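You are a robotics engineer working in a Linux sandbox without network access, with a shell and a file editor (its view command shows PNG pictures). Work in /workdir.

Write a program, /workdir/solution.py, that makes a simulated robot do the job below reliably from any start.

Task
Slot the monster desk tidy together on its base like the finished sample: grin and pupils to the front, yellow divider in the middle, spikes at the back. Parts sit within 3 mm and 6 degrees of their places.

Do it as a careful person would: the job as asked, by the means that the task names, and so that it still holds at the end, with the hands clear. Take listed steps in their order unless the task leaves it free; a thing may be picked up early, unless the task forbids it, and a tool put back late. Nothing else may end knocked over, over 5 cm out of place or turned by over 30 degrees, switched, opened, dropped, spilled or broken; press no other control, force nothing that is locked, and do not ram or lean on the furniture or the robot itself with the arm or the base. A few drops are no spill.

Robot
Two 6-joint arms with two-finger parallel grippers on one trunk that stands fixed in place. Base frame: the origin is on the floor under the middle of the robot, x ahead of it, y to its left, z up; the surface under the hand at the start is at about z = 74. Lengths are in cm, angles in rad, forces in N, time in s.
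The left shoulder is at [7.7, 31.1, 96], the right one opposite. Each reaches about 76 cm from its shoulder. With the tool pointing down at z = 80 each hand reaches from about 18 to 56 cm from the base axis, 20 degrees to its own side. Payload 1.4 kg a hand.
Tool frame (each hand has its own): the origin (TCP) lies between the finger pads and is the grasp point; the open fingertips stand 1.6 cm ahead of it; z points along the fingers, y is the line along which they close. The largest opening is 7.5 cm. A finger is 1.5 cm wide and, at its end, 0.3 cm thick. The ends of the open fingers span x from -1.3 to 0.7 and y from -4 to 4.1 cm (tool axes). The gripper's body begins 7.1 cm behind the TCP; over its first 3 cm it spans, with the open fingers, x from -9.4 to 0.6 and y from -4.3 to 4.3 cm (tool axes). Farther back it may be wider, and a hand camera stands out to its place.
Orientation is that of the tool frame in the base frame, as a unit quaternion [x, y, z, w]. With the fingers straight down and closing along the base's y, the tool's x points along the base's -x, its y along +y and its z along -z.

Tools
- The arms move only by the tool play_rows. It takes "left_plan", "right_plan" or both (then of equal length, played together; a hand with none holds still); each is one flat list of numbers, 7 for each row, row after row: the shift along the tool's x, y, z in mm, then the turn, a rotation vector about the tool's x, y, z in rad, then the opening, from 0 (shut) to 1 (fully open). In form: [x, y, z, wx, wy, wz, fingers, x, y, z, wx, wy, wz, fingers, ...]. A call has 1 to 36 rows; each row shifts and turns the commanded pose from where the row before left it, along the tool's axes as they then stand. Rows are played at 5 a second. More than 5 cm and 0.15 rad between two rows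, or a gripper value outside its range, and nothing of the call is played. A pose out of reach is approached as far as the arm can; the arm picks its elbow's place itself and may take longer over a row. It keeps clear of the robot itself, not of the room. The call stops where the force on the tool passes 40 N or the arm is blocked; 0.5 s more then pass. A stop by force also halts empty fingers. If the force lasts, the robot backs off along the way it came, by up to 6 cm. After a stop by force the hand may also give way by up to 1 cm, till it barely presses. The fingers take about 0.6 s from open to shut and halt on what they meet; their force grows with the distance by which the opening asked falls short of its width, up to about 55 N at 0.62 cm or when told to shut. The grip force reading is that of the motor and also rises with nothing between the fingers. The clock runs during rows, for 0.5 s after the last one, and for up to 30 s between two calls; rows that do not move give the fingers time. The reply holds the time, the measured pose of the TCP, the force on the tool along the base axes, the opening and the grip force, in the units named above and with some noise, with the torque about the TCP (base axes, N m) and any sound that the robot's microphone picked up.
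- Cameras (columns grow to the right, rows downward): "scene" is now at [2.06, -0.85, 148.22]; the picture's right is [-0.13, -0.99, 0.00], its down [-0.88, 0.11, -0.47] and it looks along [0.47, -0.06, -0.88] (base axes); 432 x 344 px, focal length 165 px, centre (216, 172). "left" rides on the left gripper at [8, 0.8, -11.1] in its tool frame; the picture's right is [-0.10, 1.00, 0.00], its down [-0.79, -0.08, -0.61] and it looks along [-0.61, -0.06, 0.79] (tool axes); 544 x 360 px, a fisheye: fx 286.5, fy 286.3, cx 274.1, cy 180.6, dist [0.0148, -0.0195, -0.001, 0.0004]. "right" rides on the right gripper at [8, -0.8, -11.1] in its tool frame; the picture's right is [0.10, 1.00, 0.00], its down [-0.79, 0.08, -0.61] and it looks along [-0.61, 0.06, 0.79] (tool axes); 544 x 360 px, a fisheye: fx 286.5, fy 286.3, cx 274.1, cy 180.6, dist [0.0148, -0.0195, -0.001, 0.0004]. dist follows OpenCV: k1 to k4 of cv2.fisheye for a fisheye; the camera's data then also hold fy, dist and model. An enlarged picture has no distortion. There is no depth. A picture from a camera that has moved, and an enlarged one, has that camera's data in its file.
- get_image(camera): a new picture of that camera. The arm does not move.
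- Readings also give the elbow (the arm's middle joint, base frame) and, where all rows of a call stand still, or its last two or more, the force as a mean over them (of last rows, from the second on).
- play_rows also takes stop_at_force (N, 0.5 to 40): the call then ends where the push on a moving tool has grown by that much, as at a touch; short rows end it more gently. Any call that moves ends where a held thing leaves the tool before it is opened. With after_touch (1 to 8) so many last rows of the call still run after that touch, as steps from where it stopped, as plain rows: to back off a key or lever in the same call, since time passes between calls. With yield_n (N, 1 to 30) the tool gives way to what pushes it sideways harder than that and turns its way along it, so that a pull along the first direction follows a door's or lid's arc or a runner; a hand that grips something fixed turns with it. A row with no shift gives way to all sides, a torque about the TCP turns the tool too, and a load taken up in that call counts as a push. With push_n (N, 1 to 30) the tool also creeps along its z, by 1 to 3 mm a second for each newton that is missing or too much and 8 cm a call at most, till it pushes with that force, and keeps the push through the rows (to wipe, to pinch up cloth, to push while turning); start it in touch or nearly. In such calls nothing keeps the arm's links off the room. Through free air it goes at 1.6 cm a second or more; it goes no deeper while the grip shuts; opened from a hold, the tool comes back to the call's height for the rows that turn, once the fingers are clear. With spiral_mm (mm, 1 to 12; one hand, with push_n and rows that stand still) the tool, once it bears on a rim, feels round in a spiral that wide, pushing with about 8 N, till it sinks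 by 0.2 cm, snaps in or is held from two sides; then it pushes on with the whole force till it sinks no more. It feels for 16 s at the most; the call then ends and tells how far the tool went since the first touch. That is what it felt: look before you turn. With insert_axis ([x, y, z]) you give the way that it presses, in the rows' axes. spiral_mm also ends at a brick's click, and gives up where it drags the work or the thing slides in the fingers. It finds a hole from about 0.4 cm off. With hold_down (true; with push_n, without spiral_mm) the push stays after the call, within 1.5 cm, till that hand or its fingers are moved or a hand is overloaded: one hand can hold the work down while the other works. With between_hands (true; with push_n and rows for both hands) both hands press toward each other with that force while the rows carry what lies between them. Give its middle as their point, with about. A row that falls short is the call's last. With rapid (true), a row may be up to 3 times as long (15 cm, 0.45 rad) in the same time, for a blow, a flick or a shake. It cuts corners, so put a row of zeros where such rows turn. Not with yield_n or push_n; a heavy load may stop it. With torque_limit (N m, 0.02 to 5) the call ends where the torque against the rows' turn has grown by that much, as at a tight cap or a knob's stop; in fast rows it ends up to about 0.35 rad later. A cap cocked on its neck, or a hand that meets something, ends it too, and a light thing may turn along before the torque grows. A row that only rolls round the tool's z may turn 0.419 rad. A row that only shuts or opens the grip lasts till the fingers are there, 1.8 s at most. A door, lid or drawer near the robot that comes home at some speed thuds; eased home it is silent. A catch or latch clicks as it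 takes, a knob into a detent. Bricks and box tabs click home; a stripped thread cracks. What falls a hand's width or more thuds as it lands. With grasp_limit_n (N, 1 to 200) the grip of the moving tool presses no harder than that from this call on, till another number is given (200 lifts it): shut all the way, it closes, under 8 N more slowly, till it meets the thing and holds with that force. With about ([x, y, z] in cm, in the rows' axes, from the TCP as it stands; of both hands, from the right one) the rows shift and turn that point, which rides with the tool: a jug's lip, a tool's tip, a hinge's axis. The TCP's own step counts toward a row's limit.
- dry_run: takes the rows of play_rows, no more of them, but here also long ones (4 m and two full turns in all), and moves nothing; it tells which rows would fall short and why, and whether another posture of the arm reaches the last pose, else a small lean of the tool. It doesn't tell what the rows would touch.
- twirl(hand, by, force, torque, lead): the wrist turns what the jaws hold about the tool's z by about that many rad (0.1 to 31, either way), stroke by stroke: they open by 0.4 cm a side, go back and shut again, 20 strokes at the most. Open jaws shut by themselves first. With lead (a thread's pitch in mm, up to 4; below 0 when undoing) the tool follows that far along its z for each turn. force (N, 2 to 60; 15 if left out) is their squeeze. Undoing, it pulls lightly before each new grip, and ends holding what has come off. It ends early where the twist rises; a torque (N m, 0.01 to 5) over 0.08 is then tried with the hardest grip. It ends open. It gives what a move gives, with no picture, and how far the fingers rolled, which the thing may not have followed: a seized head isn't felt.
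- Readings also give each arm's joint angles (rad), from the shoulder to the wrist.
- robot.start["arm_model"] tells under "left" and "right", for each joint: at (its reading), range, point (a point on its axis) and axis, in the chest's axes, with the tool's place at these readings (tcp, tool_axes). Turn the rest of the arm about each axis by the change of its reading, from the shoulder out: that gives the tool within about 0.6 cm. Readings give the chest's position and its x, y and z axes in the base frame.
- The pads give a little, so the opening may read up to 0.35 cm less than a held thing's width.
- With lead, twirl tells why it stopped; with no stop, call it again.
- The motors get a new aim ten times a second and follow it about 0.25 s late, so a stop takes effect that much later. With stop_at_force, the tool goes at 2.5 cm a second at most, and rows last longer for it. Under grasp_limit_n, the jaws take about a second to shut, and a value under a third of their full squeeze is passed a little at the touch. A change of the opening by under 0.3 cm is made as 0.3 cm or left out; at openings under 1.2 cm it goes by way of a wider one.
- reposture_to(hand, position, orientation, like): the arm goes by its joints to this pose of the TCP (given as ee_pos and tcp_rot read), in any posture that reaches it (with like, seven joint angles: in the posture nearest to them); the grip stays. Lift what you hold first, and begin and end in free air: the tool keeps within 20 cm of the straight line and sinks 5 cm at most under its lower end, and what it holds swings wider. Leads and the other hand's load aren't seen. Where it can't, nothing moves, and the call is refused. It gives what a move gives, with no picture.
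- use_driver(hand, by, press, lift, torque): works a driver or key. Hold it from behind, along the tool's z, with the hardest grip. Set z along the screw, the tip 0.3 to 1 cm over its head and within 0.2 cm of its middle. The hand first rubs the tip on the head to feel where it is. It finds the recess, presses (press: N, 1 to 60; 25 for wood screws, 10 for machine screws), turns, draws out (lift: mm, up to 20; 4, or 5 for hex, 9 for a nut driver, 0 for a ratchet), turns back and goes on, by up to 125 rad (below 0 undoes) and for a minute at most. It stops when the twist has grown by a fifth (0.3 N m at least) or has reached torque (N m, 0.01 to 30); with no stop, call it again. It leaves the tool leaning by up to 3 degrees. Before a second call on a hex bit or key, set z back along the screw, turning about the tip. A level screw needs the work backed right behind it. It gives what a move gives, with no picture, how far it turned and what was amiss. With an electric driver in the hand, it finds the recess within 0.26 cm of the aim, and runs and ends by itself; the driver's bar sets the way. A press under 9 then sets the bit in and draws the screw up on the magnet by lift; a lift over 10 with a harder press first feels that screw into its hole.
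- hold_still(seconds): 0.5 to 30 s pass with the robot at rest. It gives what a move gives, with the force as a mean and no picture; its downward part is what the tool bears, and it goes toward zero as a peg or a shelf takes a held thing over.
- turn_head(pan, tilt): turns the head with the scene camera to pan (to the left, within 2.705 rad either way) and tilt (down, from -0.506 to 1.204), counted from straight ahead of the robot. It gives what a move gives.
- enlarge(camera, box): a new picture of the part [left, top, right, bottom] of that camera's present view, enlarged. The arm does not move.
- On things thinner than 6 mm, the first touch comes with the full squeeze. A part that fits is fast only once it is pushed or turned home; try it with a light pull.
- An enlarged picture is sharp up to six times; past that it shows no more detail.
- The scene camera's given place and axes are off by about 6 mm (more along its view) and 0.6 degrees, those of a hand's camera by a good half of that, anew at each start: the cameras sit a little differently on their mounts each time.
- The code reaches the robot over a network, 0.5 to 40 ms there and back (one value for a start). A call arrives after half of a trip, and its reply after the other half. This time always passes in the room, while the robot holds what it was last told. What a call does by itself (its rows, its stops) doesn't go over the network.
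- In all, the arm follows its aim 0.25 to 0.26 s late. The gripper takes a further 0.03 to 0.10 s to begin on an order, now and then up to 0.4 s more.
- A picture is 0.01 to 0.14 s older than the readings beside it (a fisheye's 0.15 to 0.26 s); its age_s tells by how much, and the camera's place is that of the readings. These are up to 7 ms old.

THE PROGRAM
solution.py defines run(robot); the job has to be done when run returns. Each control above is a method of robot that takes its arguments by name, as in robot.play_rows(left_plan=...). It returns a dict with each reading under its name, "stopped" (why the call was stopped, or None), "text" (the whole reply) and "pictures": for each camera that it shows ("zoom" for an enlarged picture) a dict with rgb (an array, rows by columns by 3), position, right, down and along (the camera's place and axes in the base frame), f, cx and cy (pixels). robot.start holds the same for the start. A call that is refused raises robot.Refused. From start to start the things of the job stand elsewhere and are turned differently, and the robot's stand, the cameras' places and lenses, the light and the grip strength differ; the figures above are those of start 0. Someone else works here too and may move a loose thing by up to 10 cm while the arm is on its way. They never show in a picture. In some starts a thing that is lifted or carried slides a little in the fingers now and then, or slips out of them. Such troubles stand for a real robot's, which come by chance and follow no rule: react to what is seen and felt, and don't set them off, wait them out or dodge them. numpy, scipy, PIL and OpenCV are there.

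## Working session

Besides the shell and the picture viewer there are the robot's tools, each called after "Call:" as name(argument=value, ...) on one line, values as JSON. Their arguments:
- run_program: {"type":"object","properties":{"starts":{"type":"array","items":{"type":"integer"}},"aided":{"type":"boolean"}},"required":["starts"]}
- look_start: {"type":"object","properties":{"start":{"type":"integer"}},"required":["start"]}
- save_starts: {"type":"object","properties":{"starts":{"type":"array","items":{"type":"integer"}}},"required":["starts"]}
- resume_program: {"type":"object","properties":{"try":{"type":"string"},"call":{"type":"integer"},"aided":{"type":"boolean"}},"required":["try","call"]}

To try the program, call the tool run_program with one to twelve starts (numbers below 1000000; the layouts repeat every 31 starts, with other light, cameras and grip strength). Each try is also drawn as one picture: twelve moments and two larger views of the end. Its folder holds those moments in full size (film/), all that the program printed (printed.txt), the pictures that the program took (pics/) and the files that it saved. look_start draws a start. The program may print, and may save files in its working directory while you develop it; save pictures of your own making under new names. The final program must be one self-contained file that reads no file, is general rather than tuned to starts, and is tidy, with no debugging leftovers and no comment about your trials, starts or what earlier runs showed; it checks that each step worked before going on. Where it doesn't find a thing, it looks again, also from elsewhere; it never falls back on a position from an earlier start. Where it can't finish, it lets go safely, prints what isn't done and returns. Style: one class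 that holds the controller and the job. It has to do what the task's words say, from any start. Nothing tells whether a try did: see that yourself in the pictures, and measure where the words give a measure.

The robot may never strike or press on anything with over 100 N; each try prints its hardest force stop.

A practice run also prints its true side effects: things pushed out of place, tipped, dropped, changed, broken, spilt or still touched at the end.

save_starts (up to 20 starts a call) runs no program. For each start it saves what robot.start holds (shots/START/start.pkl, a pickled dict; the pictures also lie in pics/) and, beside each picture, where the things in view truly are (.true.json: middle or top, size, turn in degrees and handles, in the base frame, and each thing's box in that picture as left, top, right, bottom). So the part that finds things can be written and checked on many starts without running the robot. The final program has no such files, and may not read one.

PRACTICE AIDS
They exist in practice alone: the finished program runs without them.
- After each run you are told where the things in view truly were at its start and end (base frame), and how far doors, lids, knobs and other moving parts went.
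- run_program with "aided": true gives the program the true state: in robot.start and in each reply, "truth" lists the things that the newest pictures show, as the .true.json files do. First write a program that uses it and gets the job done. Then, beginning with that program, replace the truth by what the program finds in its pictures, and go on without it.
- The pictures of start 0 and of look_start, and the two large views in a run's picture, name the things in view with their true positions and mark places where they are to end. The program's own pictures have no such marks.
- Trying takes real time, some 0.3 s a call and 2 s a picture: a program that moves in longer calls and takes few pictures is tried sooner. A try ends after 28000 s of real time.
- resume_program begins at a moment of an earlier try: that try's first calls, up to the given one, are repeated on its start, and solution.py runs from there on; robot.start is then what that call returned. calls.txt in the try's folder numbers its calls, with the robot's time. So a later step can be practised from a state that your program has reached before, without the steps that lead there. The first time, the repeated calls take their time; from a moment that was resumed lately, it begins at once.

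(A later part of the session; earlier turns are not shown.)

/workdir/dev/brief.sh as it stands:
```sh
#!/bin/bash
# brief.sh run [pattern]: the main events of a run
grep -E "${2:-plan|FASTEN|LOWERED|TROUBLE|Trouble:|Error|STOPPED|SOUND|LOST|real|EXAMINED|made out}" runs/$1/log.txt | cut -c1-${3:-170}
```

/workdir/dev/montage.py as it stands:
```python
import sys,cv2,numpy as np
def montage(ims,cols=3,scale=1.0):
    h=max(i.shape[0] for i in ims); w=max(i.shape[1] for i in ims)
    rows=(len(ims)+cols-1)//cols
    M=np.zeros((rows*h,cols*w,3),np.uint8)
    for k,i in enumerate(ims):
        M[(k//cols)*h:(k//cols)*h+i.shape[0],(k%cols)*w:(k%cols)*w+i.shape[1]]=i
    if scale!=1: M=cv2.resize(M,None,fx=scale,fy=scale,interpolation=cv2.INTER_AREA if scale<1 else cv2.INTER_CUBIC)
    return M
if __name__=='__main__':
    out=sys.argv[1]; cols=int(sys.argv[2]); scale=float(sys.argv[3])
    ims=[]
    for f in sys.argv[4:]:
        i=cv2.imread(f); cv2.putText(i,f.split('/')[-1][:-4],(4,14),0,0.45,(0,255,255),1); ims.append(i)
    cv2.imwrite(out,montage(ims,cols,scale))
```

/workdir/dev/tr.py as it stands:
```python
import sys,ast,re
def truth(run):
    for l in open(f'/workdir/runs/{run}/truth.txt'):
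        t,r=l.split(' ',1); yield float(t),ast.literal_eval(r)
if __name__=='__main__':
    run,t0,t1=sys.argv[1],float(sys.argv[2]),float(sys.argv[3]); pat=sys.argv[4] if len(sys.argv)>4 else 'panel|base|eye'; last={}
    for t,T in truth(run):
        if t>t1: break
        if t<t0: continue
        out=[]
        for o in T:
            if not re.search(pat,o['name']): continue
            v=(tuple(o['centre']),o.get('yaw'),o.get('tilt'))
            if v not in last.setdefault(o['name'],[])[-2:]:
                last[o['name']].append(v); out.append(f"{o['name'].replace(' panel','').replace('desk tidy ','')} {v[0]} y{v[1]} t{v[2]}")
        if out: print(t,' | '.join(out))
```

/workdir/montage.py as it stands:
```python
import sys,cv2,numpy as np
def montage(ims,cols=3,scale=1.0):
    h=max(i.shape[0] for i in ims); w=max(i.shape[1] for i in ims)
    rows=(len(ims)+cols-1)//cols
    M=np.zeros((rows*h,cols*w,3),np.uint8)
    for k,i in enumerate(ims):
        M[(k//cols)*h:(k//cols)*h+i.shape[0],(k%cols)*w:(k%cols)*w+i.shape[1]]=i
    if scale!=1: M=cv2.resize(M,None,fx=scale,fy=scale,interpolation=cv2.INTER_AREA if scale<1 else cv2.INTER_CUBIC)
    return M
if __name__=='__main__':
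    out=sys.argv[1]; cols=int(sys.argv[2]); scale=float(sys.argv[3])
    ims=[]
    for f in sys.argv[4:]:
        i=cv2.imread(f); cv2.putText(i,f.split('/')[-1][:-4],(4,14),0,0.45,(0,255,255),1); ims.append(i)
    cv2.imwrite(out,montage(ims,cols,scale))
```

```bash
cd /workdir && awk '$1>=440 && $1<=590' runs/037_start97/log.txt | cut -c1-220 | tail -42
```

```text
 495.0 #299   off [-1.3 -0.1 77.2 -0.2  0.1  0.2] F [0.7, 1.1, 0.0] w 0.54
 496.6 #301     look 139 right cam 0.0mm 0.01d sam:219/0.87 sid:104/0.92 sid:60/0.87 spi*:269/0.93 div:190/0.82 fac:100/0.99 bas:80/0.85 eye:20/1.00 d[-0.8  0.3  0.   0.   0.  -0. ] 
 496.6 #301   off [-0.5  0.2 63.3 -0.1 -0.2  0.2] F [0.0, 0.3, -0.9] w 0.54
 498.1 #303     look 140 right cam 0.0mm 0.00d sam:219/0.87 sid:96/0.91 sid:56/0.88 spi*:255/0.93 div:188/0.81 fac:100/0.99 bas:79/0.84 eye:20/1.00 d[ 0.4 -0.1  0.2 -0.1 -0.1  0. ] 
 498.1 #304     look 141 left cam 1.6mm 0.25d sid:102/0.92 sid:69/0.99 spi:139/0.87 div:168/0.10 fac:85/0.85 bas:202/0.79 eye:75/0.85  
 498.1 #304   off [ 0.2 -1.5 53.2 -0.5 -0.  -0.4] F [0.7, 0.4, -1.0] w 0.54
 500.2 #306     look 142 right cam 0.0mm 0.01d sam:219/0.85 sid:87/0.93 sid:46/0.96 spi*:195/0.82 div:188/0.80 fac:101/0.99 bas:79/0.85 eye:20/1.00 d[-0.5  0.1  0.   0.   0.  -0. ] 
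 500.2 #307     look 143 left cam 0.4mm 0.07d sid:103/0.97 sid:68/0.99 spi:135/0.83 div:158/0.08 fac:82/0.83 bas:200/0.82 eye:75/0.88  
 500.2 #307   off [ 0.5  0.4 46.3  0.2 -0.1 -0.1] F [-1.1, 0.0, -0.2] w 0.54
 502.3 #309     look 144 right cam 0.1mm 0.01d sam:219/0.85 sid:85/0.95 sid:45/0.93 spi*:186/0.81 div:186/0.78 fac:101/0.99 bas:79/0.80 eye:20/1.00 d[ 2.  -0.  -0.7  0.   0.   0. ] 
 502.3 #310     look 145 left cam 1.3mm 0.13d sid:104/0.99 sid:68/0.99 spi:134/0.87 div:158/0.11 fac:76/0.82 bas:199/0.85 eye:75/0.85  
 502.3 #310   off [ 0.9  0.1 43.7  0.2 -0.2 -0.3] F [3.3, 0.2, 0.4] w 0.54
 504.5 #312     look 146 right cam 0.1mm 0.01d sam:219/0.86 sid:85/0.95 sid:42/0.95 spi*:163/0.82 div:188/0.77 fac:101/1.00 bas:79/0.81 eye:20/1.00 d[-0.2 -0.   0.3 -0.   0.   0. ] 
 504.5 #312   off [ 0.6  0.7 36.4  0.4 -0.1  0.3] F [1.5, -0.4, -0.9] w 0.54
 506.4 #314     look 147 right cam 0.0mm 0.01d sam:219/0.86 sid:85/0.95 sid:42/0.95 spi*:131/0.85 div:186/0.77 fac:100/0.99 bas:79/0.82 eye:20/1.00 d[-1.1  0.1  1.  -0.  -0.1 -0. ] 
 506.4 #314   off [ 0.6 -0.1 19.9 -0.2 -0.1  0.3] F [0.0, 0.0, -0.4] w 0.54
 508.3 #316     look 148 right cam 0.1mm 0.01d sam:222/0.87 sid:85/0.95 sid:37/0.95 spi*:96/0.93 div:186/0.76 fac:100/1.00 bas:78/0.81 eye:20/1.00 d[ 1.1 -0.1 -0.3 -0.   0.   0. ] 
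 508.3 #316   off [ 0.5 -0.1  1.2 -0.3 -0.1 -0.2] F [-0.5, -0.1, 0.1] w 0.54
 509.8 #318     look 149 right cam 0.1mm 0.01d sam:222/0.86 sid:85/0.95 sid:36/0.94 spi*:96/0.93 div:185/0.75 fac:100/0.99 bas:79/0.77 eye:20/1.00 d[ 0.4  0.   0.1 -0.  -0.5  0. ] 
 509.8 #318   off [ 0.  -0.1  0.5 -0.2 -0.2  0. ] F [-0.6, 0.8, 2.8] w 0.54
 511.3 #320     look 150 right cam 0.1mm 0.01d sam:222/0.86 sid:85/0.95 sid:36/0.94 spi*:96/0.93 div:170/0.74 fac:100/1.00 bas:77/0.79 eye:20/1.00 d[ 0.6  0.   0.5  0.  -0.3  0. ] 
 511.3 #320   off [ 0.1 -0.1  0.5 -0.2 -0.2 -0. ] F [-0.2, 1.3, 4.1] w 0.54
 513.7 #321 LOWERED 0.5mm F [-0.1, 0.8, 0.9] now [-0.6 -0.   1.4 -0.2 -0.1 -0. ]
 515.0 #322 SPRING [ 0.   0.2  1.  -0.2 -0.  -0.1]
 518.2 #325     look 151 right cam 0.2mm 0.02d sid:62/0.94 sid:34/0.94 spi*:122/0.93 div:148/0.73 bas:32/0.72 d[ 0.6  0.3 -0.8 -0.1 -0.1 -0. ] 
 518.2 #326     look 152 left cam 1.3mm 0.27d sid:151/0.88 sid:128/0.88 spi*:230/0.79 div:132/0.04 fac:59/0.80 bas:174/0.76 eye:14/0.93 d[-0.1  0.  -0.3 -0.   0.  -0.1] 
 518.2 #326 FASTEN spiked [-0.3 -0.6  0.4 -0.4 -0.2 -0.1]
 518.2 #326 SEATS right side:0.6mm/0.4d left side:0.7mm/0.1d divider:2.5mm/4.7d spikes:0.0mm/0.0d
 518.2 #326 plan eye None [50.8 -5.  75. ] 1.02 left [ 0.    0.5  -0.87  0.   -0.67  2.47] w 3.4 lean 0 insert cpu 0.2
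 518.2 #326 ADVANCE divider
 534.0 #329     look 153 left cam 0.7mm 0.58d sid:107/0.79 sid:76/0.97 spi:86/0.79 div*:158/0.91 fac:84/0.99 bas:259/0.85 d[-0.1 -0.2 -0.4  0.1 -0.2  0.1] 
 540.8 #331     look 154 left cam 1.5mm 0.18d sam:319/0.68 sid:157/0.90 sid:197/0.75 spi:143/0.99 div*:193/0.91 fac:71/0.80 bas:149/0.90 eye:26/0.65 d[5.3 1.6 0.  5.  2.7 0.1] 
 540.8 #331 EXAMINED divider [50.4 12.8 80.2] z [0.01 0.04 1.  ] y [-1.    0.    0.01] 
 540.8 #331 plan divider None [50.3 12.7 76.3] inf cpu 21.5
 540.8 #331 TROUBLE no divider can be brought to its place
 570.1 #340     look 155 None cam 0.4mm 0.03d sam:1078/0.90 sid:103/0.92 sid:84/0.92 spi:204/0.91 div:162/0.47 fac:306/0.80 bas:278/0.91 eye:75/0.80 eye:35/1.00  
 576.9 #342     look 156 left cam 1.0mm 0.28d sid:136/0.80 sid:70/0.97 spi:76/0.86 div*:142/0.93 fac:57/0.96 bas:275/0.83 d[ 1.7 -0.  -0.6  0.1 -4.1  0.3] 
 584.2 #344     look 157 left cam 1.1mm 0.28d sam:311/0.71 sid:161/0.88 sid:184/0.94 spi:125/0.98 div*:208/0.93 fac:87/0.74 bas:155/0.69 eye:24/0.79 d[ 0.  -0.2  0.1 -0.2  0.   0. ] 
 584.2 #344 EXAMINED divider [50.4 12.1 79.8] z [ 0. -0.  1.] y [-1.   -0.01  0.  ] 
 584.2 #344 plan eye None [50.8 -5.  75. ] 2.11 left [ 0.    0.5  -0.87  0.   -0.67  2.47] w 3.4 lean 0 insert cpu 0.2
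 584.2 #344 ADVANCE face
 584.2 #344 plan face None [45.8 -5.4 74.9] 1.13 right [-0.77  0.   -0.64  0.15  0.    6.83] w 0.6 lean 0 insert cpu 0.1
```

```bash
cd /workdir && python3 montage.py v/m.png 2 1.0 runs/037_start97/o291.jpg runs/037_start97/o292.jpg runs/037_start97/o152.jpg runs/037_start97/o154.jpg && cat src/30_vision.py
```

```text
    # ---------------------------------------------------------------- pictures

    @staticmethod
    def camera_pose(picture):
        return frame(picture["right"], picture["down"], picture["along"], picture["position"])

    def balance(self, view, camera, image):
        """The picture with its camera's colour cast, as seen on the grey board, taken out."""
        grid = np.stack(np.meshgrid(np.arange(-34, 35, 1.5), np.arange(-12, 13, 1.5), [0.1]), -1)
        points = place(self.board.pose if self.board else WORK_AREA, grid.reshape(-1, 3))
        points = points[self.in_view(view, points)]
        points = points[~self.hidden(points, view.pose[:3, 3], self.bodies + self.grippers())]
        if len(points) > 40:
            colours = self.sample(image, self.project(view, points)[None])[0] + 1
            usable = (colours.max(axis=1) < 245) & (colours.min(axis=1) > 35)
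            usable &= colours[:, 2] / colours[:, 0] > np.percentile(colours[:, 2] / colours[:, 0], 20)
            if usable.sum() > 25:
                cast = np.median(unit(colours[usable]), axis=0)
                self.cast[camera] = cast / cast.mean()
        return (image / self.cast[camera]).astype(np.float32)

    def make_view(self, camera, rgb, focal, centre, pose=None):
        """A white-balanced picture with its camera and a colour class for each pixel."""
        holder = camera if camera in HANDS else None
        view = Record(focal=focal, centre=np.asarray(centre) - 0.5, size=np.array(rgb.shape[1::-1]),
                      distances={}, holder=holder, anchor=pose,
                      slot=self.arms[camera].slot[12:] if holder else self.head_slot)
        self.refresh(view)
        view.image = self.balance(view, camera, cv2.GaussianBlur(np.float32(rgb), (0, 0), 0.8))
        hue, depth, _ = cv2.split(cv2.cvtColor(view.image, cv2.COLOR_RGB2HSV))
        view.label = np.select(
            [(hue > 248) & (hue < 315) & (depth > 0.13), depth < 0.16,
             (hue > 10) & (hue < 33) & (depth > np.where(hue < 23, 0.53, 0.66)),
             (hue > 33) & (hue < 64) & (depth > 0.57),
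             (hue > 64) & (hue < 140) & (depth > 0.3), (hue > 15) & (hue < 75)],
            [PURPLE, GREY, ORANGE, YELLOW, GREEN, WOOD], UNKNOWN).astype(np.uint8)
        return view

    @staticmethod
    def project(view, points):
        local = place(inverse(view.pose), points)
        return view.centre + view.focal * local[..., :2] / np.maximum(local[..., 2:], 0.5)

    def in_view(self, view, points):
        pixels = self.project(view, points)
        return (((pixels > 4) & (pixels < view.size - 5)).all(axis=-1)
                & ((points - view.pose[:3, 3]) @ view.pose[:3, 2] > 3))

    @staticmethod
    def unproject(view, pixels, height):
        """Where the rays through these pixels meet a level plane."""
        flat = (np.asarray(pixels, float) - view.centre) / view.focal
        rays = np.concatenate([flat, np.ones_like(flat[..., :1])], axis=-1) @ view.pose[:3, :3].T
        return view.pose[:3, 3] + rays * (height - view.pose[2, 3]) / np.minimum(rays[..., 2:], -0.1)

    @staticmethod
    def sample(image, pixels, method=cv2.INTER_LINEAR):
        return cv2.remap(image, pixels.astype(np.float32), None, method,
                         borderMode=cv2.BORDER_REPLICATE)

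    @staticmethod
    def hidden(points, camera, bodies, colours=None):
        """Which points have a body, or one of their colour, between them and the camera."""
        blocked = np.zeros(len(points), bool)
        for body in bodies:
            back = inverse(body.pose)
            starts = place(back, points)
            rays = place(back, camera) - starts
            nearest = np.clip(dot(body.shape.middle - starts, rays) / dot(rays, rays), 0, 1)
            near = length(starts + nearest[:, None] * rays - body.shape.middle) < body.shape.radius
            near = np.flatnonzero(near & ~blocked)
            for piece in body.shape.solids if len(near) else ():
                normals, offsets = piece.planes[:, :3], piece.planes[:, 3]
                height = starts[near] @ normals.T + offsets + 0.015
                slope = rays[near] @ normals.T + 1e-12
                enter = np.where(slope < 0, -height / slope, 0).max(axis=1)
                leave = np.where(slope > 0, -height / slope, 1).min(axis=1)
                alike = colours is None or colours[near] == piece.colour
                blocked[near] |= (np.maximum(enter, 0) < np.minimum(leave, 1)) & alike
        return blocked

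    def outline(self, view, body, alone=False):
        """The spots of a body's silhouette and dark marks that stand out in the view."""
        edges, camera = body.shape.edges, view.pose[:3, 3]
        sight = unit(place(inverse(body.pose), camera) - edges[:, :3])
        first, second = dot(sight, edges[:, 6:9]), dot(sight, edges[:, 9:12])
        keep = np.where(edges[:, 13] > 0, first > 0.2, first * second < 0)
        edges = edges[keep & (np.abs(dot(sight, edges[:, 3:6])) < 0.98)]
        edges = edges[self.in_view(view, place(body.pose, edges[:, :3]))]
        screens = [body] + [other for other in self.bodies + self.grippers()
                            if not alone and other is not body and other.kind != "room"]
        edges = edges[~self.hidden(place(body.pose, edges[:, :3]), camera, screens)]
        pixels, normals, _ = self.trace(view, body.pose, edges)
        beyond = self.unproject(view, pixels + 3 * normals, TABLE_Z)
        return edges[(edges[:, 13] > 0) | ~self.hidden(beyond, camera, screens, edges[:, 12])]

    def trace(self, view, pose, edges):
        """The pixels of outline spots, their outward normals and their flow with the pose."""
        pose = inverse(view.pose) @ pose
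        local = place(pose, edges[:, :3])
        depth = np.maximum(local[:, 2:], 0.5)
        slopes = pose[:2, :3] - (local[:, :2] / depth)[..., None] * pose[2, :3]
        slopes = slopes * (view.focal / depth)[..., None]
        outward = edges[:, 9:12] + edges[:, 6:9] * (1 - edges[:, 13:])
        normals = unit(dot(slopes, edges[:, None, 3:6]))[:, ::-1] * (1, -1)
        normals *= np.where(dot(normals, dot(slopes, outward[:, None])) < 0, -1, 1)[:, None]
        flow = np.concatenate([slopes, np.cross(edges[:, None, :3], slopes)], axis=-1)
        return view.centre + view.focal * local[:, :2] / depth, normals, flow

    def find_edges(self, view, edges, pixels, normals, span):
        """How far out along its normal each spot's edge lies, and how clear it is."""
        steps = np.arange(-span - 3, span + 4)
        grid = pixels[:, None] + normals[:, None] * steps[:, None]
        aside = normals[:, None, ::-1] * (1.2, -1.2)
        profile = sum(self.sample(view.image, grid + k * aside) for k in (-1, 0, 1)) / 3
        change = profile[:, 2:] - profile[:, :-2]
        colour, mark = edges[:, 12:13].astype(int), edges[:, 13:] > 0
        repaint = length(change - dot(change, TINTS[colour])[..., None] * TINTS[colour])
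        strength = np.where(mark, np.maximum(-change.mean(-1), 0), repaint)
        own = self.sample(view.label, grid, cv2.INTER_NEAREST) == colour
        hue, depth, _ = cv2.split(cv2.cvtColor(profile, cv2.COLOR_RGB2HSV))
        pale = own | (np.abs(hue - HUES[colour]) < 14) & (depth > 0.2)
        before, here, after = strength[:, 1:-3], strength[:, 2:-2], strength[:, 3:-1]
        inside = pale[:, :-6] | pale[:, 1:-5] | (colour == GREY)
        outside = own[:, 6:] & ~mark & (colour != GREY)
        clarity = here / (here + 8) * ((here >= before) & (here > after) & (here > 2.5))
        clarity = clarity * np.where(inside, 1, 0.15) * np.where(outside, 0.08, 1)
        clarity *= here / (here.max(axis=1, keepdims=True) + 1e-6) * 0.5 + 0.5
        best = np.argmax(clarity * np.exp(-0.5 * (steps[3:-3] / span) ** 2), axis=1)
        before, here, after, clarity = (values[np.arange(len(best)), best]
                                        for values in (before, here, after, clarity))
        bend = np.minimum(before - 2 * here + after, -1e-6)
        return best - span + np.clip(0.5 * (before - after) / bend, -0.5, 0.5), clarity

    @staticmethod
    def edge_distances(view, colour, mark):
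        """For eight directions, each pixel's distance from such an edge facing that way."""
        if (colour, mark) not in view.distances:
            if mark or colour == GREY:
                paint = np.log(view.image[..., 2 - mark] + 20) * (1.6 if mark else 4.0)
            else:
                paint = (view.label == colour).astype(np.float32)
            paint = cv2.GaussianBlur(paint, (0, 0), 1.0)
            slopes = [cv2.Sobel(paint, cv2.CV_32F, *order) for order in ((1, 0), (0, 1))]
            ridge = cv2.Canny(*((slope * 100).astype(np.int16) for slope in slopes), 50, 90,
                              L2gradient=True) > 0
            facing = np.arctan2(-slopes[1], -slopes[0])
            maps = []
            for way in np.arange(8) * np.pi / 4:
                accord = np.cos(facing - way)
                accord = np.abs(accord) if colour == GREY and not mark else accord
                maps.append(cv2.distanceTransform((~ridge | (accord < 0.83)).astype(np.uint8),
                                                  cv2.DIST_L2, 3))
            view.distances[colour, mark] = np.minimum(maps, 999)
        return view.distances[colour, mark]

    def nearness(self, view, edges, pixels, normals, reach):
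        """For sets of pixels, the share of the spots that have a like edge within reach."""
        columns, rows = np.moveaxis(np.clip(pixels + 0.5, 0, view.size - 1).astype(int), -1, 0)
        ways = np.round(np.arctan2(normals[:, 1], normals[:, 0]) * 4 / np.pi).astype(int) % 8
        distance = np.zeros(rows.shape, np.float32)
        for colour, mark in np.unique(edges[:, 12:].astype(int), axis=0):
            mine = (edges[:, 12:] == (colour, mark)).all(axis=1)
            maps = self.edge_distances(view, GREY if mark else colour, mark)
            distance[:, mine] = maps[ways[mine], rows[:, mine], columns[:, mine]]
        return (1 / (1 + (distance / reach) ** 2)).mean(axis=1)

    def search(self, view, bodies):
        """Shifts the estimate, within its doubt, till the outlines lie near their edges."""
        root, columns = np.linalg.cholesky(self.covariance), []
        for body in bodies:
            edges = self.outline(view, body)
            pixels, normals, flow = self.trace(view, body.pose, edges)
            columns.append((edges, pixels, normals, flow @ self.relative_motion(body, view) @ root))
        columns = [np.concatenate(column) for column in zip(*columns)]
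        edges, pixels, normals, flow = (column[::len(column) // 220 + 1] for column in columns)
        if len(edges) < 12:
            return
        rows = (normals[:, None] @ flow)[:, 0]
        sizes, ways = np.linalg.eigh(rows.T @ rows / len(rows))
        sizes, ways = np.sqrt(np.abs(sizes[:-8:-1])) + 1e-6, ways.T[:-8:-1]
        flow, best, spread = flow @ ways.T, np.zeros((1, len(ways))), 1.6 * sizes[0]
        while spread > 2.5:
            trials = best[self.random.integers(len(best), size=900)]
            trials = trials + self.random.normal(size=trials.shape) * np.minimum(1.4, spread / sizes)
            trials = np.vstack([best, trials])
            moved = pixels + np.moveaxis(flow @ trials.T, -1, 0)
            score = self.nearness(view, edges, moved, normals, max(spread / 2.5, 2.0))
            best = trials[np.argsort(0.004 * dot(trials, trials) - score)[:10]]
            spread *= 0.65
        self.estimate += root @ ways.T @ best[0]
        self.refresh(view, bodies)

    def refine(self, view, bodies, prior):
        """Draws the outlines onto the edges next to them, against the pull of the prior."""
        stiffness = np.linalg.inv(self.covariance)
        for span in (7, 5, 3, 3):
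            matches = []
            for body in bodies:
                if span > 3:
                    body.spots, body.support = self.outline(view, body), 0.0
                if len(body.spots) > 5:
                    pixels, normals, _ = self.trace(view, body.pose, body.spots)
                    offsets, clarity = self.find_edges(view, body.spots, pixels, normals, span)
                    matches.append((body, pixels + offsets[:, None] * normals, clarity,
                                    self.relative_motion(body, view)))
            for scale in (span / 3, span / 5):
                normal, pull = stiffness.copy(), stiffness @ (prior - self.estimate)
                for body, goals, clarity, motion in matches:
                    pixels, normals, flow = self.trace(view, body.pose, body.spots)
                    near = 1.0 + 0.03 * length(flow[:, 0, :3])
                    error, rows = dot(goals - pixels, normals), (normals[:, None] @ flow)[:, 0]
                    weighted = rows.T * clarity / (1 + (error / scale) ** 2)
                    gain = motion.T @ inverse(np.eye(6) + weighted @ rows * MODEL_DOUBT ** 2)
                    normal += gain @ weighted @ rows @ motion
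                    pull += gain @ weighted @ error
                    clear = clarity > np.where(body.spots[:, 12] == GREY, 0.35, 0.12)
                    body.support = np.mean((np.abs(error) < near) & clear)
                self.estimate += np.linalg.solve(normal, pull)
                self.refresh(view, bodies)
        spread = np.linalg.inv(normal)
        self.covariance = (spread + spread.T) / 2

    def fit(self, view, bodies):
        """Folds a view of these bodies into the estimate, after a search if that does better.

        Each body is left with its spots in view and its support, the share that was found.
        """
        before, results = self.snapshot(), []
        for searching in (False, True):
            self.restore(before, view, bodies)
            if searching:
                self.search(view, bodies)
            self.refine(view, bodies, before[0])
            merit = sum(min(len(body.spots), 60) * (body.support - 0.35) for body in bodies)
            results.append((merit, self.snapshot(), [(body.spots, body.support) for body in bodies]))
            if min([body.support for body in bodies if len(body.spots) > 20], default=0) > 0.8:
                break
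        _, after, findings = max(results, key=lambda result: result[0])
        self.restore(after, view, bodies)
        for body, finding in zip(bodies, findings):
            body.spots, body.support = finding

    def snapshot(self):
        return self.estimate.copy(), self.covariance.copy()

    def restore(self, snapshot, view, bodies=()):
        self.estimate, self.covariance = (values.copy() for values in snapshot)
        self.refresh(view, bodies)
```

View /workdir/v/m.png

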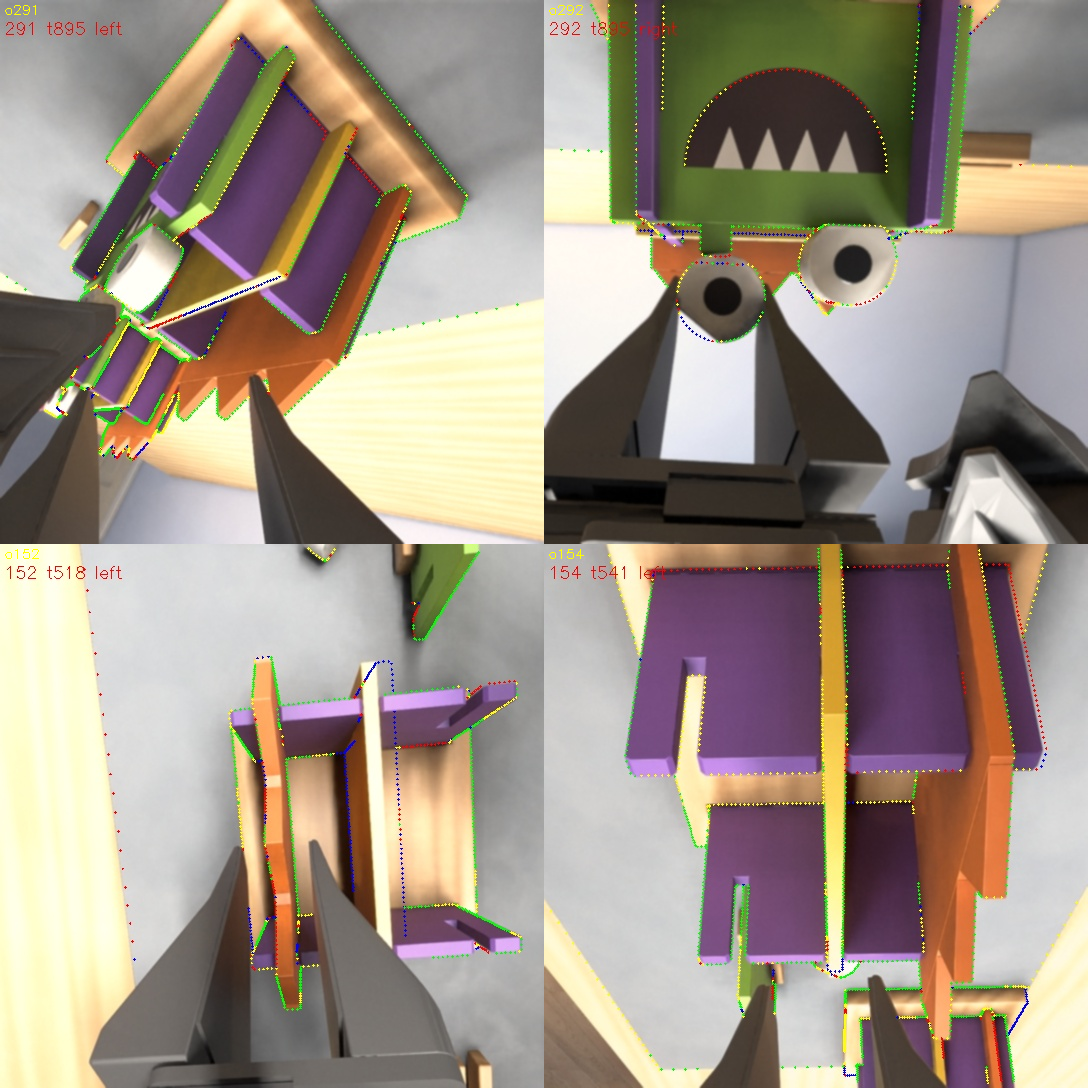

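```bash
cd /workdir && dev/brief.sh 037_start120 "plan [dsfe]|TAKEN|TROUBLE|FASTEN|LOWERED|EXAM|STOPPED|SOUND|PUT" 150 | tail -42; grep -E "EXAMINED eye|made out" runs/037_start97/log.txt | head; head -1 runs/037_start97/truth.txt | grep -o "{[^{]*eye[^}]*}"
```

```text
 274.2 #169 LOWERED -0.3mm F [0.5, -0.5, 1.9] now [-0.7 -0.4  0.3 -0.2  0.5  0.5]
 278.7 #174 FASTEN divider [-0.2  0.2  0.2  0.2 -0.1  0.1]
 278.7 #174 plan spiked None [48.  39.5 74.9] 0.06 left [ 0.34  0.   -0.94 -0.07  0.    8.89] w 0.6 lean 0 insert cpu 0.1
 311.1 #187 TAKEN left 0.52 53.2 rise 3.12
 378.0 #234 LOWERED -0.6mm F [-1.2, 0.6, -0.6] now [0.3 1.5 0.4 0.5 0.1 0.3]
 382.6 #239 FASTEN spiked [ 0.6  0.6 -0.2  0.5 -0.1  0.1]
 402.7 #244 EXAMINED divider [41.   6.5 80.3] z [-0.01 -0.01  1.  ] y [-1.    0.01 -0.01] 
 402.7 #244 plan face None [ 36.2 -11.   74.9] 0.06 left [ 0.34  0.   -0.94 -0.07  0.    6.89] w 0.6 lean 0 insert cpu 0.1
 431.6 #257 TAKEN left 0.52 43.7 rise 3.59
 486.6 #305 LOWERED -0.0mm F [-1.6, 0.1, 1.9] now [ 0.6 -0.   0.2  0.2  0.2  0.1]
 490.9 #310 FASTEN face [ 0.5 -0.4  0.1  0.   0.2 -0. ]
 490.9 #310 plan eye None [ 32.5 -13.6  74.9] 0.20 left [ 0.26  0.   -0.97 -0.23  0.    2.17] w 1.6 lean 0 insert cpu 0.1
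 490.9 #310 plan eye None [32.9 -5.3 74.9] 0.00 left [ 0.   0.  -1.   0.   0.   2.2] w 1.6 lean 0 insert cpu 0.0
 525.9 #324 TAKEN left 1.55 31.9 rise 3.72
 556.2 #349 LOWERED 0.6mm F [-1.2, 1.4, 1.2] now [-0.6  1.   1.2  0.3  0.4 -0. ]
 560.5 #354 FASTEN eye [ 0.3  0.3  0.8  0.5  0.4 -0. ]
 560.5 #354 plan eye None [ 32.5 -13.5  74.9] 0.20 left [ 0.26  0.   -0.97 -0.23  0.    2.17] w 1.6 lean 0 insert cpu 0.1
 596.2 #364 EXAMINED eye [ 32.5 -13.5  76.4] z [ 0.02 -0.    1.  ] y [ 0.58  0.81 -0.01] FORGOTTEN
 596.2 #364 TROUBLE the eye is not where it was
 616.5 #377 EXAMINED eye [27.  -6.1 76.5] z [-0.02  0.01  1.  ] y [-1.    0.   -0.02] 
 616.5 #377 plan eye None [27.  -6.1 75. ] 3.46 left [ 0.13  0.   -0.99 -0.12  0.    2.19] w 1.6 lean 0 set_down cpu 4.4
 648.4 #390 TAKEN left 1.55 32.5 rise 3.09
 663.4 #402 LOWERED 0.1mm F [-0.4, 0.7, 0.1] now [ 0.1  3.5  1.9  0.7 -0.1 -0.2]
 668.0 #406 plan eye None [27.9 -8.6 74.9] 0.56 left [ 0.   0.  -1.   0.   0.   2.2] w 1.6 lean 0 insert cpu 0.1
 686.2 #418 TAKEN left 1.55 32.9 rise 3.11
 688.6 #420 STOPPED stopped in row 7 (left hand): the held thing left the tool; the commanded pose is now the measured one t: 688.6
 689.9 #421 TROUBLE the eye slipped out of the left hand
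 712.8 #434 EXAMINED eye [34.4 -3.  76.4] z [-0.   -0.03  1.  ] y [ 0.84 -0.54 -0.01] 
 712.8 #434 plan eye None [34.4 -2.9 74.9] 1.24 left [ 0.   0.  -1.   0.   0.   2.2] w 1.6 lean 0 insert cpu 0.2
 746.6 #449 TAKEN left 1.55 33.1 rise 3.73
 841.7 #551 LOWERED -21.5mm F [0.4, 2.1, 24.7] now [ -2.4  -1.3 -18.6  -0.1  -0.4  -0.1]
 843.9 #553 SOUND heard: thud
 846.0 #554 TROUBLE the left hand was stopped on its way
 864.9 #566 TROUBLE the base is not to be seen
 869.9 #574 TROUBLE the base is not to be seen
 874.8 #582 TROUBLE the base is not to be seen
 879.7 #590 TROUBLE the base is not to be seen
 884.5 #598 TROUBLE the base is not to be seen
 889.2 #606 TROUBLE the base is not to be seen
 893.8 #614 TROUBLE the base is not to be seen
 898.5 #622 TROUBLE the base is not to be seen
 903.2 #630 TROUBLE the base is not to be seen
  46.5 #18 made out eye 5 (array([ 38.4, -35.9,  74. ]), np.float64(0.93)) cpu 1.4
  51.8 #20 EXAMINED eye [ 38.4 -35.8  75.5] z [-0.03  0.04  1.  ] y [ 0.99 -0.15  0.03] 
  54.5 #22 made out eye 8 (array([ 28.5, -29. ,  74. ]), np.float64(0.76)) cpu 1.3
  62.8 #24 EXAMINED eye [ 28.5 -29.1  75.5] z [-0.04  0.01  1.  ] y [-1.   -0.   -0.04] FORGOTTEN
  68.9 #26 made out eye 11 (array([43.4,  6.2, 74.9]), np.float64(0.63)) cpu 1.6
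  88.9 #30 EXAMINED eye [43.7  6.2 76.4] z [0.02 0.   1.  ] y [ 1.    0.02 -0.02] FORGOTTEN
 102.4 #41 made out eye 15 (array([ 48. , -26.5,  74. ]), np.float64(0.76)) cpu 2.0
 110.5 #43 EXAMINED eye [ 48.  -26.5  75.5] z [-0.  0.  1.] y [ 0.01  1.   -0.  ] FORGOTTEN
 116.0 #45 made out eye 18 (array([ 48.2, -28.1,  74. ]), np.float64(0.61)) cpu 1.7
 123.1 #47 EXAMINED eye [ 48.2 -28.2  75.5] z [ 0.01 -0.06  1.  ] y [0.01 1.   0.06] FORGOTTEN
{'name': 'wooden eye', 'centre': [38.5, -35.7, 75.5], 'size': [3.4, 1.6, 3.0], 'yaw': 82.0, 'tilt': 148, 'foot_top_z': [73.4, 77.7]}
{'name': 'wooden eye', 'centre': [50.9, -5.1, 76.4], 'size': [3.4, 1.6, 3.0], 'yaw': -131.0, 'tilt': 0, 'foot_top_z': [74.9, 77.9]}
```

```bash
cd /workdir && dev/brief.sh 037_start110 "plan [dsfe]|TAKEN|TROUBLE|FASTEN|LOWERED|EXAM|STOPPED|SOUND|PUT" 150 | sed -n 8,32p
```

```text
 138.3 #72 FASTEN side [ 0.5 -0.5  0.2  0.1 -0.1 -0.2]
 138.3 #72 plan eye None [57.8 -6.9 75. ] inf cpu 5.2
 138.3 #72 PUT AWAY eye
 178.9 #88 TAKEN left 1.55 51.5 rise 3.37
 198.8 #103 LOWERED -10.4mm F [-1.1, 0.2, 2.7] now [ 2.4  2.  -8.6  0.3 -0.6 -0. ]
 203.4 #107 plan side None [44.9 39.3 74.9] 0.00 left [ 0.   0.  -1.   2.   0.   7.6] w 0.6 lean 0 insert cpu 0.0
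 226.1 #118 TAKEN left 0.5 45.7 rise 2.99
 261.5 #155 LOWERED 0.4mm F [-4.5, 0.8, 1.3] now [ 1.9  0.3  1.4 -0.1 -0.4 -0.2]
 266.1 #160 FASTEN side [ 0.2  0.4  0.8 -0.2 -0.1  0.1]
 266.1 #160 plan divider None [60.7 24.6 74.8] 2.93 left [ 0.34  0.   -0.94 -2.07  0.    7.19] w 0.6 lean 7 insert cpu 0.6
 296.4 #176 STOPPED stopped in row 7 (left hand): the held thing left the tool; the commanded pose is now the measured one t: 296.4
 297.7 #177 TROUBLE the divider slipped out of the left hand
 328.3 #200 EXAMINED divider [61.2 24.9 77.4] z [-1.   -0.02 -0.01] y [-0.01  0.    1.  ] 
 328.3 #200 plan divider None [65.2 24.9 77.4] 9.59 left [ 0.   -0.87 -0.5   5.97  1.49  2.7 ] w 1.3 lean 0 hand_over cpu 1.8
 346.4 #214 TROUBLE the left hand missed the divider
 365.4 #228 EXAMINED divider [62.8 24.9 77.9] z [-1.    0.01 -0.  ] y [-0.   -0.03  1.  ] FORGOTTEN
 399.9 #243 EXAMINED divider [64.7 24.9 76.1] z [-0.91  0.02  0.42] y [-0.42  0.01 -0.91] 
 399.9 #243 plan divider None [68.3 24.8 74.4] inf cpu 16.0
 399.9 #243 TROUBLE no divider can be brought to its place
 422.7 #252 plan divider None [68.3 24.7 74.2] inf cpu 15.6
 422.7 #252 TROUBLE no divider can be brought to its place
 440.2 #260 plan divider None [68.3 24.7 74.2] inf cpu 14.9
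 440.2 #260 TROUBLE no divider can be brought to its place
 457.2 #268 plan divider None [68.3 24.7 74.2] inf cpu 16.0
 457.2 #268 TROUBLE no divider can be brought to its place
```

```bash
cd /workdir && awk '$1>=746 && $1<=850' runs/037_start120/log.txt | sed -E 's/ (sam|sid|spi|div|bas):[0-9]+\/[0-9.]+//g' | cut -c1-170 | awk 'NR<24 || NR%3==0' | head -70
```

```text
 746.6 #449     steer left 0.13/0.60
 746.6 #449 TAKEN left 1.55 33.1 rise 3.73
 746.6 #450     look 176 left cam 1.0mm 0.15d fac:49/0.63 eye*:54/0.98 d[ 1.8 -0.   2.2  0.1  0.1 -0.2] 
 764.5 #454     look 177 right cam 1.1mm 0.35d fac:271/0.81 eye:75/0.96 eye*:47/0.46 d[-1.  -0.1 -1.  -0.   0.3  0. ] 
 764.5 #455     look 178 left cam 1.0mm 0.21d fac:72/0.67 eye:66/0.91 eye:54/0.87  
 768.8 #457     look 179 right cam 0.4mm 0.05d fac:271/0.80 eye:75/0.99 eye*:48/0.69 d[-1.4  0.1  2.3  0.  -0.5 -0. ] 
 768.8 #457   off [-1.9  1.2 33.9  0.4 -0.8 -0.3] F [0.1, 0.0, 0.0] w 1.55
 770.5 #459     look 180 right cam 0.2mm 0.03d fac:271/0.81 eye:75/0.93 eye*:46/0.65 d[ 0.1 -0.   0.4 -0.  -0.2 -0. ] 
 770.5 #460     look 181 left cam 0.3mm 0.11d fac:58/0.57 eye:66/0.88 eye:55/1.00  
 770.5 #460   off [ 0.1 -1.2 21.7 -0.6  0.3 -0.3] F [-0.6, 0.5, 1.2] w 1.55
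 772.5 #462     look 182 right cam 0.1mm 0.03d fac:263/0.79 eye:75/0.93 eye*:45/0.69 d[-0.  -0.  -0.3  0.   0.2  0. ] 
 772.5 #463     look 183 left cam 0.3mm 0.09d fac:55/0.44 eye:66/0.88 eye:55/1.00  
 772.5 #463   off [ 1.5 -0.5 16.2 -0.1  0.4 -0.2] F [0.4, -0.6, -0.2] w 1.55
 774.5 #465     look 184 right cam 0.1mm 0.05d fac:263/0.80 eye:75/0.95 eye*:46/0.74 d[ 0.5  0.  -0.1  0.  -0.   0. ] 
 774.5 #466     look 185 left cam 1.0mm 0.17d fac:55/0.31 eye:65/0.91 eye:55/1.00  
 774.5 #466   off [ 1.3 -0.3 16.2  0.1  0.1 -0.3] F [2.5, -2.7, 0.9] w 1.55
 776.8 #468     look 186 right cam 0.1mm 0.02d fac:263/0.78 eye:75/0.95 eye*:45/0.69 d[ 0.2 -0.  -0.1  0.   0.1  0. ] 
 776.8 #469     look 187 left cam 0.4mm 0.04d fac:54/0.65 eye:64/0.91 eye:55/1.00  
 776.8 #469   off [ 1.2 -0.4 16.   0.2  0.4 -0.3] F [1.4, 0.1, 0.9] w 1.55
 778.8 #471     look 188 right cam 0.3mm 0.07d fac:263/0.80 eye:75/0.97 eye*:46/0.65 d[-0.4 -0.  -0.1 -0.   0.3  0. ] 
 778.8 #472     look 189 left cam 0.3mm 0.06d fac:53/0.68 eye:64/0.86 eye:55/1.00  
 778.8 #472   off [ 1.2 -0.1 15.7 -0.1  0.3 -0.1] F [0.9, -1.2, 4.5] w 1.55
 780.9 #474     look 190 right cam 0.1mm 0.02d fac:263/0.77 eye:75/0.97 eye*:46/0.72 d[-0.1 -0.   0.1  0.   0.1  0. ] 
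 780.9 #475     look 191 left cam 0.2mm 0.02d fac:53/0.75 eye:64/0.86 eye:55/1.00  
 782.9 #478     look 193 left cam 0.2mm 0.08d fac:52/0.75 eye:64/0.88 eye:55/1.00  
 784.9 #481     look 195 left cam 0.2mm 0.06d fac:51/0.69 eye:64/0.83 eye:55/1.00  
 786.9 #484     look 197 left cam 0.2mm 0.05d fac:53/0.74 eye:64/0.86 eye:55/0.96  
 788.9 #487     look 199 left cam 0.2mm 0.07d fac:52/0.77 eye:64/0.86 eye:55/0.98  
 791.1 #490     look 201 left cam 0.1mm 0.05d fac:52/0.77 eye:64/0.95 eye:55/0.98  
 793.2 #493     look 203 left cam 0.3mm 0.05d fac:52/0.75 eye:64/0.86 eye:55/0.98  
 795.3 #496     look 205 left cam 0.5mm 0.10d fac:52/0.77 eye:64/0.91 eye:55/0.96  
 797.3 #499     look 207 left cam 0.1mm 0.02d fac:51/0.73 eye:64/0.88 eye:55/0.96  
 799.4 #502     look 209 left cam 0.4mm 0.06d fac:51/0.88 eye:64/0.97 eye:55/0.98  
 801.4 #505     look 211 left cam 0.1mm 0.02d fac:51/0.45 eye:64/0.88 eye:55/1.00  
 803.4 #508     look 213 left cam 0.7mm 0.14d fac:51/0.51 eye:64/0.94 eye:55/1.00  
 805.5 #511     look 215 left cam 0.4mm 0.08d fac:51/0.80 eye:64/0.91 eye:55/0.98  
 807.4 #514     look 217 left cam 0.2mm 0.04d fac:52/0.90 eye:64/0.94 eye:55/1.00  
 809.4 #517     look 219 left cam 0.2mm 0.05d fac:52/0.79 eye:64/0.88 eye:55/1.00  
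 811.4 #520     look 221 left cam 0.2mm 0.07d fac:54/0.46 eye:64/0.95 eye:54/0.98  
 813.4 #523     look 223 left cam 0.2mm 0.03d fac:56/0.57 eye:64/0.88 eye:54/1.00  
 815.3 #526     look 225 left cam 0.1mm 0.06d fac:57/0.82 eye:64/0.89 eye:54/0.98  
 817.3 #529     look 227 left cam 0.1mm 0.02d fac:59/0.71 eye:64/0.88 eye:54/0.98  
 819.4 #532     look 229 left cam 0.3mm 0.06d fac:59/0.76 eye:64/0.89 eye:54/0.98  
 822.1 #534   off [ 3.7  0.7  8.1  0.1 -1.3 -0.1] F [0.3, 0.6, 19.6] w 1.57
 826.7 #538     look 232 right cam 0.0mm 0.00d fac:244/0.78 eye:75/0.57 eye*:13/0.69 d[ 1.7  0.1  1.9 -0.   0.4 -0. ] 
 828.9 #540   off [  0.6   0.3 -15.1  -0.9  -1.3   0.3] F [0.9, -2.2, 17.6] w 1.41
 831.9 #544     look 235 right cam 0.1mm 0.01d fac:231/0.72 eye:49/0.67 eye*:7/1.00 d[-0.7 -0.1 -0.6 -0.  -0.1 -0. ] 
 833.8 #546   off [ -2.8  -1.1 -19.1   0.1   0.   -0.1] F [-0.8, -0.2, 24.5] w 1.39
 839.5 #550     look 238 right cam 0.1mm 0.01d fac:225/0.73 eye:45/0.67 eye*:16/0.62 d[-1.4 -0.1 -0.2 -0.  -0.5 -0. ] 
 842.8 #552 SPRING [ -2.8   3.4 -21.1   1.3   1.1  -0. ]
```

```bash
cd /workdir && python3 montage.py v/m.png 2 1.0 runs/037_start120/o176.jpg runs/037_start120/o188.jpg runs/037_start120/o189.jpg runs/037_start120/o232.jpg; python3 dev/tr.py 037_start120 680 850 eye | tail -22; awk '$1>=778 && $1<=845' runs/037_start120/log.txt | grep " off " | cut -c1-120 | awk 'NR%2==1'
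```

```text
809.4 wooden eye (36.7, 4.6, 87.2) y-89.0 t77
811.4 wooden eye (36.7, 4.5, 87.2) y-87.0 t74
811.4 wooden eye (36.6, 9.5, 85.8) y-90.0 t0
813.4 wooden eye (36.7, 4.3, 87.2) y-88.0 t71
815.3 wooden eye (36.7, 4.1, 87.2) y-89.0 t65
815.3 wooden eye (36.6, 9.5, 85.8) y-90.0 t0
817.3 wooden eye (36.7, 4.1, 87.2) y-89.0 t64
819.4 wooden eye (36.7, 4.1, 87.2) y-89.0 t63
819.4 wooden eye (36.6, 9.5, 85.8) y-90.0 t0
822.1 wooden eye (36.5, 9.5, 85.8) y-90.0 t1 | wooden eye (36.6, 3.6, 87.2) y-88.0 t51
824.4 wooden eye (36.5, 9.6, 85.8) y-90.0 t0 | wooden eye (36.7, 2.2, 86.0) y-89.0 t14
826.7 wooden eye (36.7, 2.2, 86.0) y-89.0 t11
826.7 wooden eye (36.5, 9.6, 85.8) y-90.0 t0
828.9 wooden eye (36.6, 2.1, 85.8) y-89.0 t0
831.9 wooden eye (36.6, 2.1, 85.8) y-89.0 t1
831.9 wooden eye (36.5, 9.6, 85.8) y-90.0 t0
833.8 wooden eye (36.5, 9.6, 85.8) y-90.0 t1 | wooden eye (36.6, 2.1, 85.8) y-89.0 t0
836.6 wooden eye (36.5, 9.6, 85.8) y-90.0 t0
842.8 wooden eye (36.3, 7.5, 87.4) y-88.0 t11 | wooden eye (36.2, -0.8, 85.7) y-88.0 t11
843.9 wooden eye (36.3, 7.6, 87.4) y-88.0 t9 | wooden eye (50.8, -12.1, 76.4) y-62.0 t0
846.0 wooden eye (36.3, 7.7, 87.3) y-89.0 t10
848.6 wooden eye (36.0, 7.7, 87.5) y-91.0 t9 | wooden eye (50.8, -12.1, 76.4) y-62.0 t0
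 778.8 #472   off [ 1.2 -0.1 15.7 -0.1  0.3 -0.1] F [0.9, -1.2, 4.5] w 1.55
 782.9 #478   off [ 0.2  0.4 15.9  0.2  0.1  0.1] F [0.3, -0.9, 6.8] w 1.55
 786.9 #484   off [-0.4  0.5 15.9  0.5 -0.1 -0.1] F [1.0, -2.0, 9.4] w 1.55
 791.1 #490   off [-0.7  0.8 15.9  0.3 -0.   0.2] F [0.2, -0.6, 10.1] w 1.55
 795.3 #496   off [-1.   0.9 15.7  0.3  0.1 -0. ] F [-0.6, 0.9, 12.4] w 1.55
 799.4 #502   off [-1.2  1.  15.9  0.4  0.1  0. ] F [-0.8, 1.3, 11.4] w 1.55
 803.4 #508   off [-1.3  1.  15.8  0.1  0.4  0.1] F [-1.5, 0.6, 16.0] w 1.55
 807.4 #514   off [-1.1  1.1 15.8  0.6  0.1  0.2] F [-0.5, 0.3, 17.8] w 1.55
 811.4 #520   off [ 0.1  1.3 15.4  0.   0.2  0.2] F [-0.6, 1.5, 17.7] w 1.55
 815.3 #526   off [ 3.1  1.2 16.2  0.4 -1.3 -0. ] F [-1.3, 1.0, 19.9] w 1.55
 819.4 #532   off [ 3.5  1.2 16.6  0.4 -0.8 -0.3] F [-0.9, -0.1, 20.9] w 1.55
 824.4 #536   off [10.4  2.4 -4.3  0.2  0.2 -0.1] F [1.0, 0.5, 18.5] w 1.55
 828.9 #540   off [  0.6   0.3 -15.1  -0.9  -1.3   0.3] F [0.9, -2.2, 17.6] w 1.41
 831.9 #544   off [ -0.9  -1.  -17.1   0.1  -0.3  -0.2] F [-0.1, -0.7, 22.8] w 1.41
 836.6 #548   off [ -3.6  -0.5 -19.9  -0.3   0.7   0.2] F [-0.5, 3.2, 26.4] w 1.39
```

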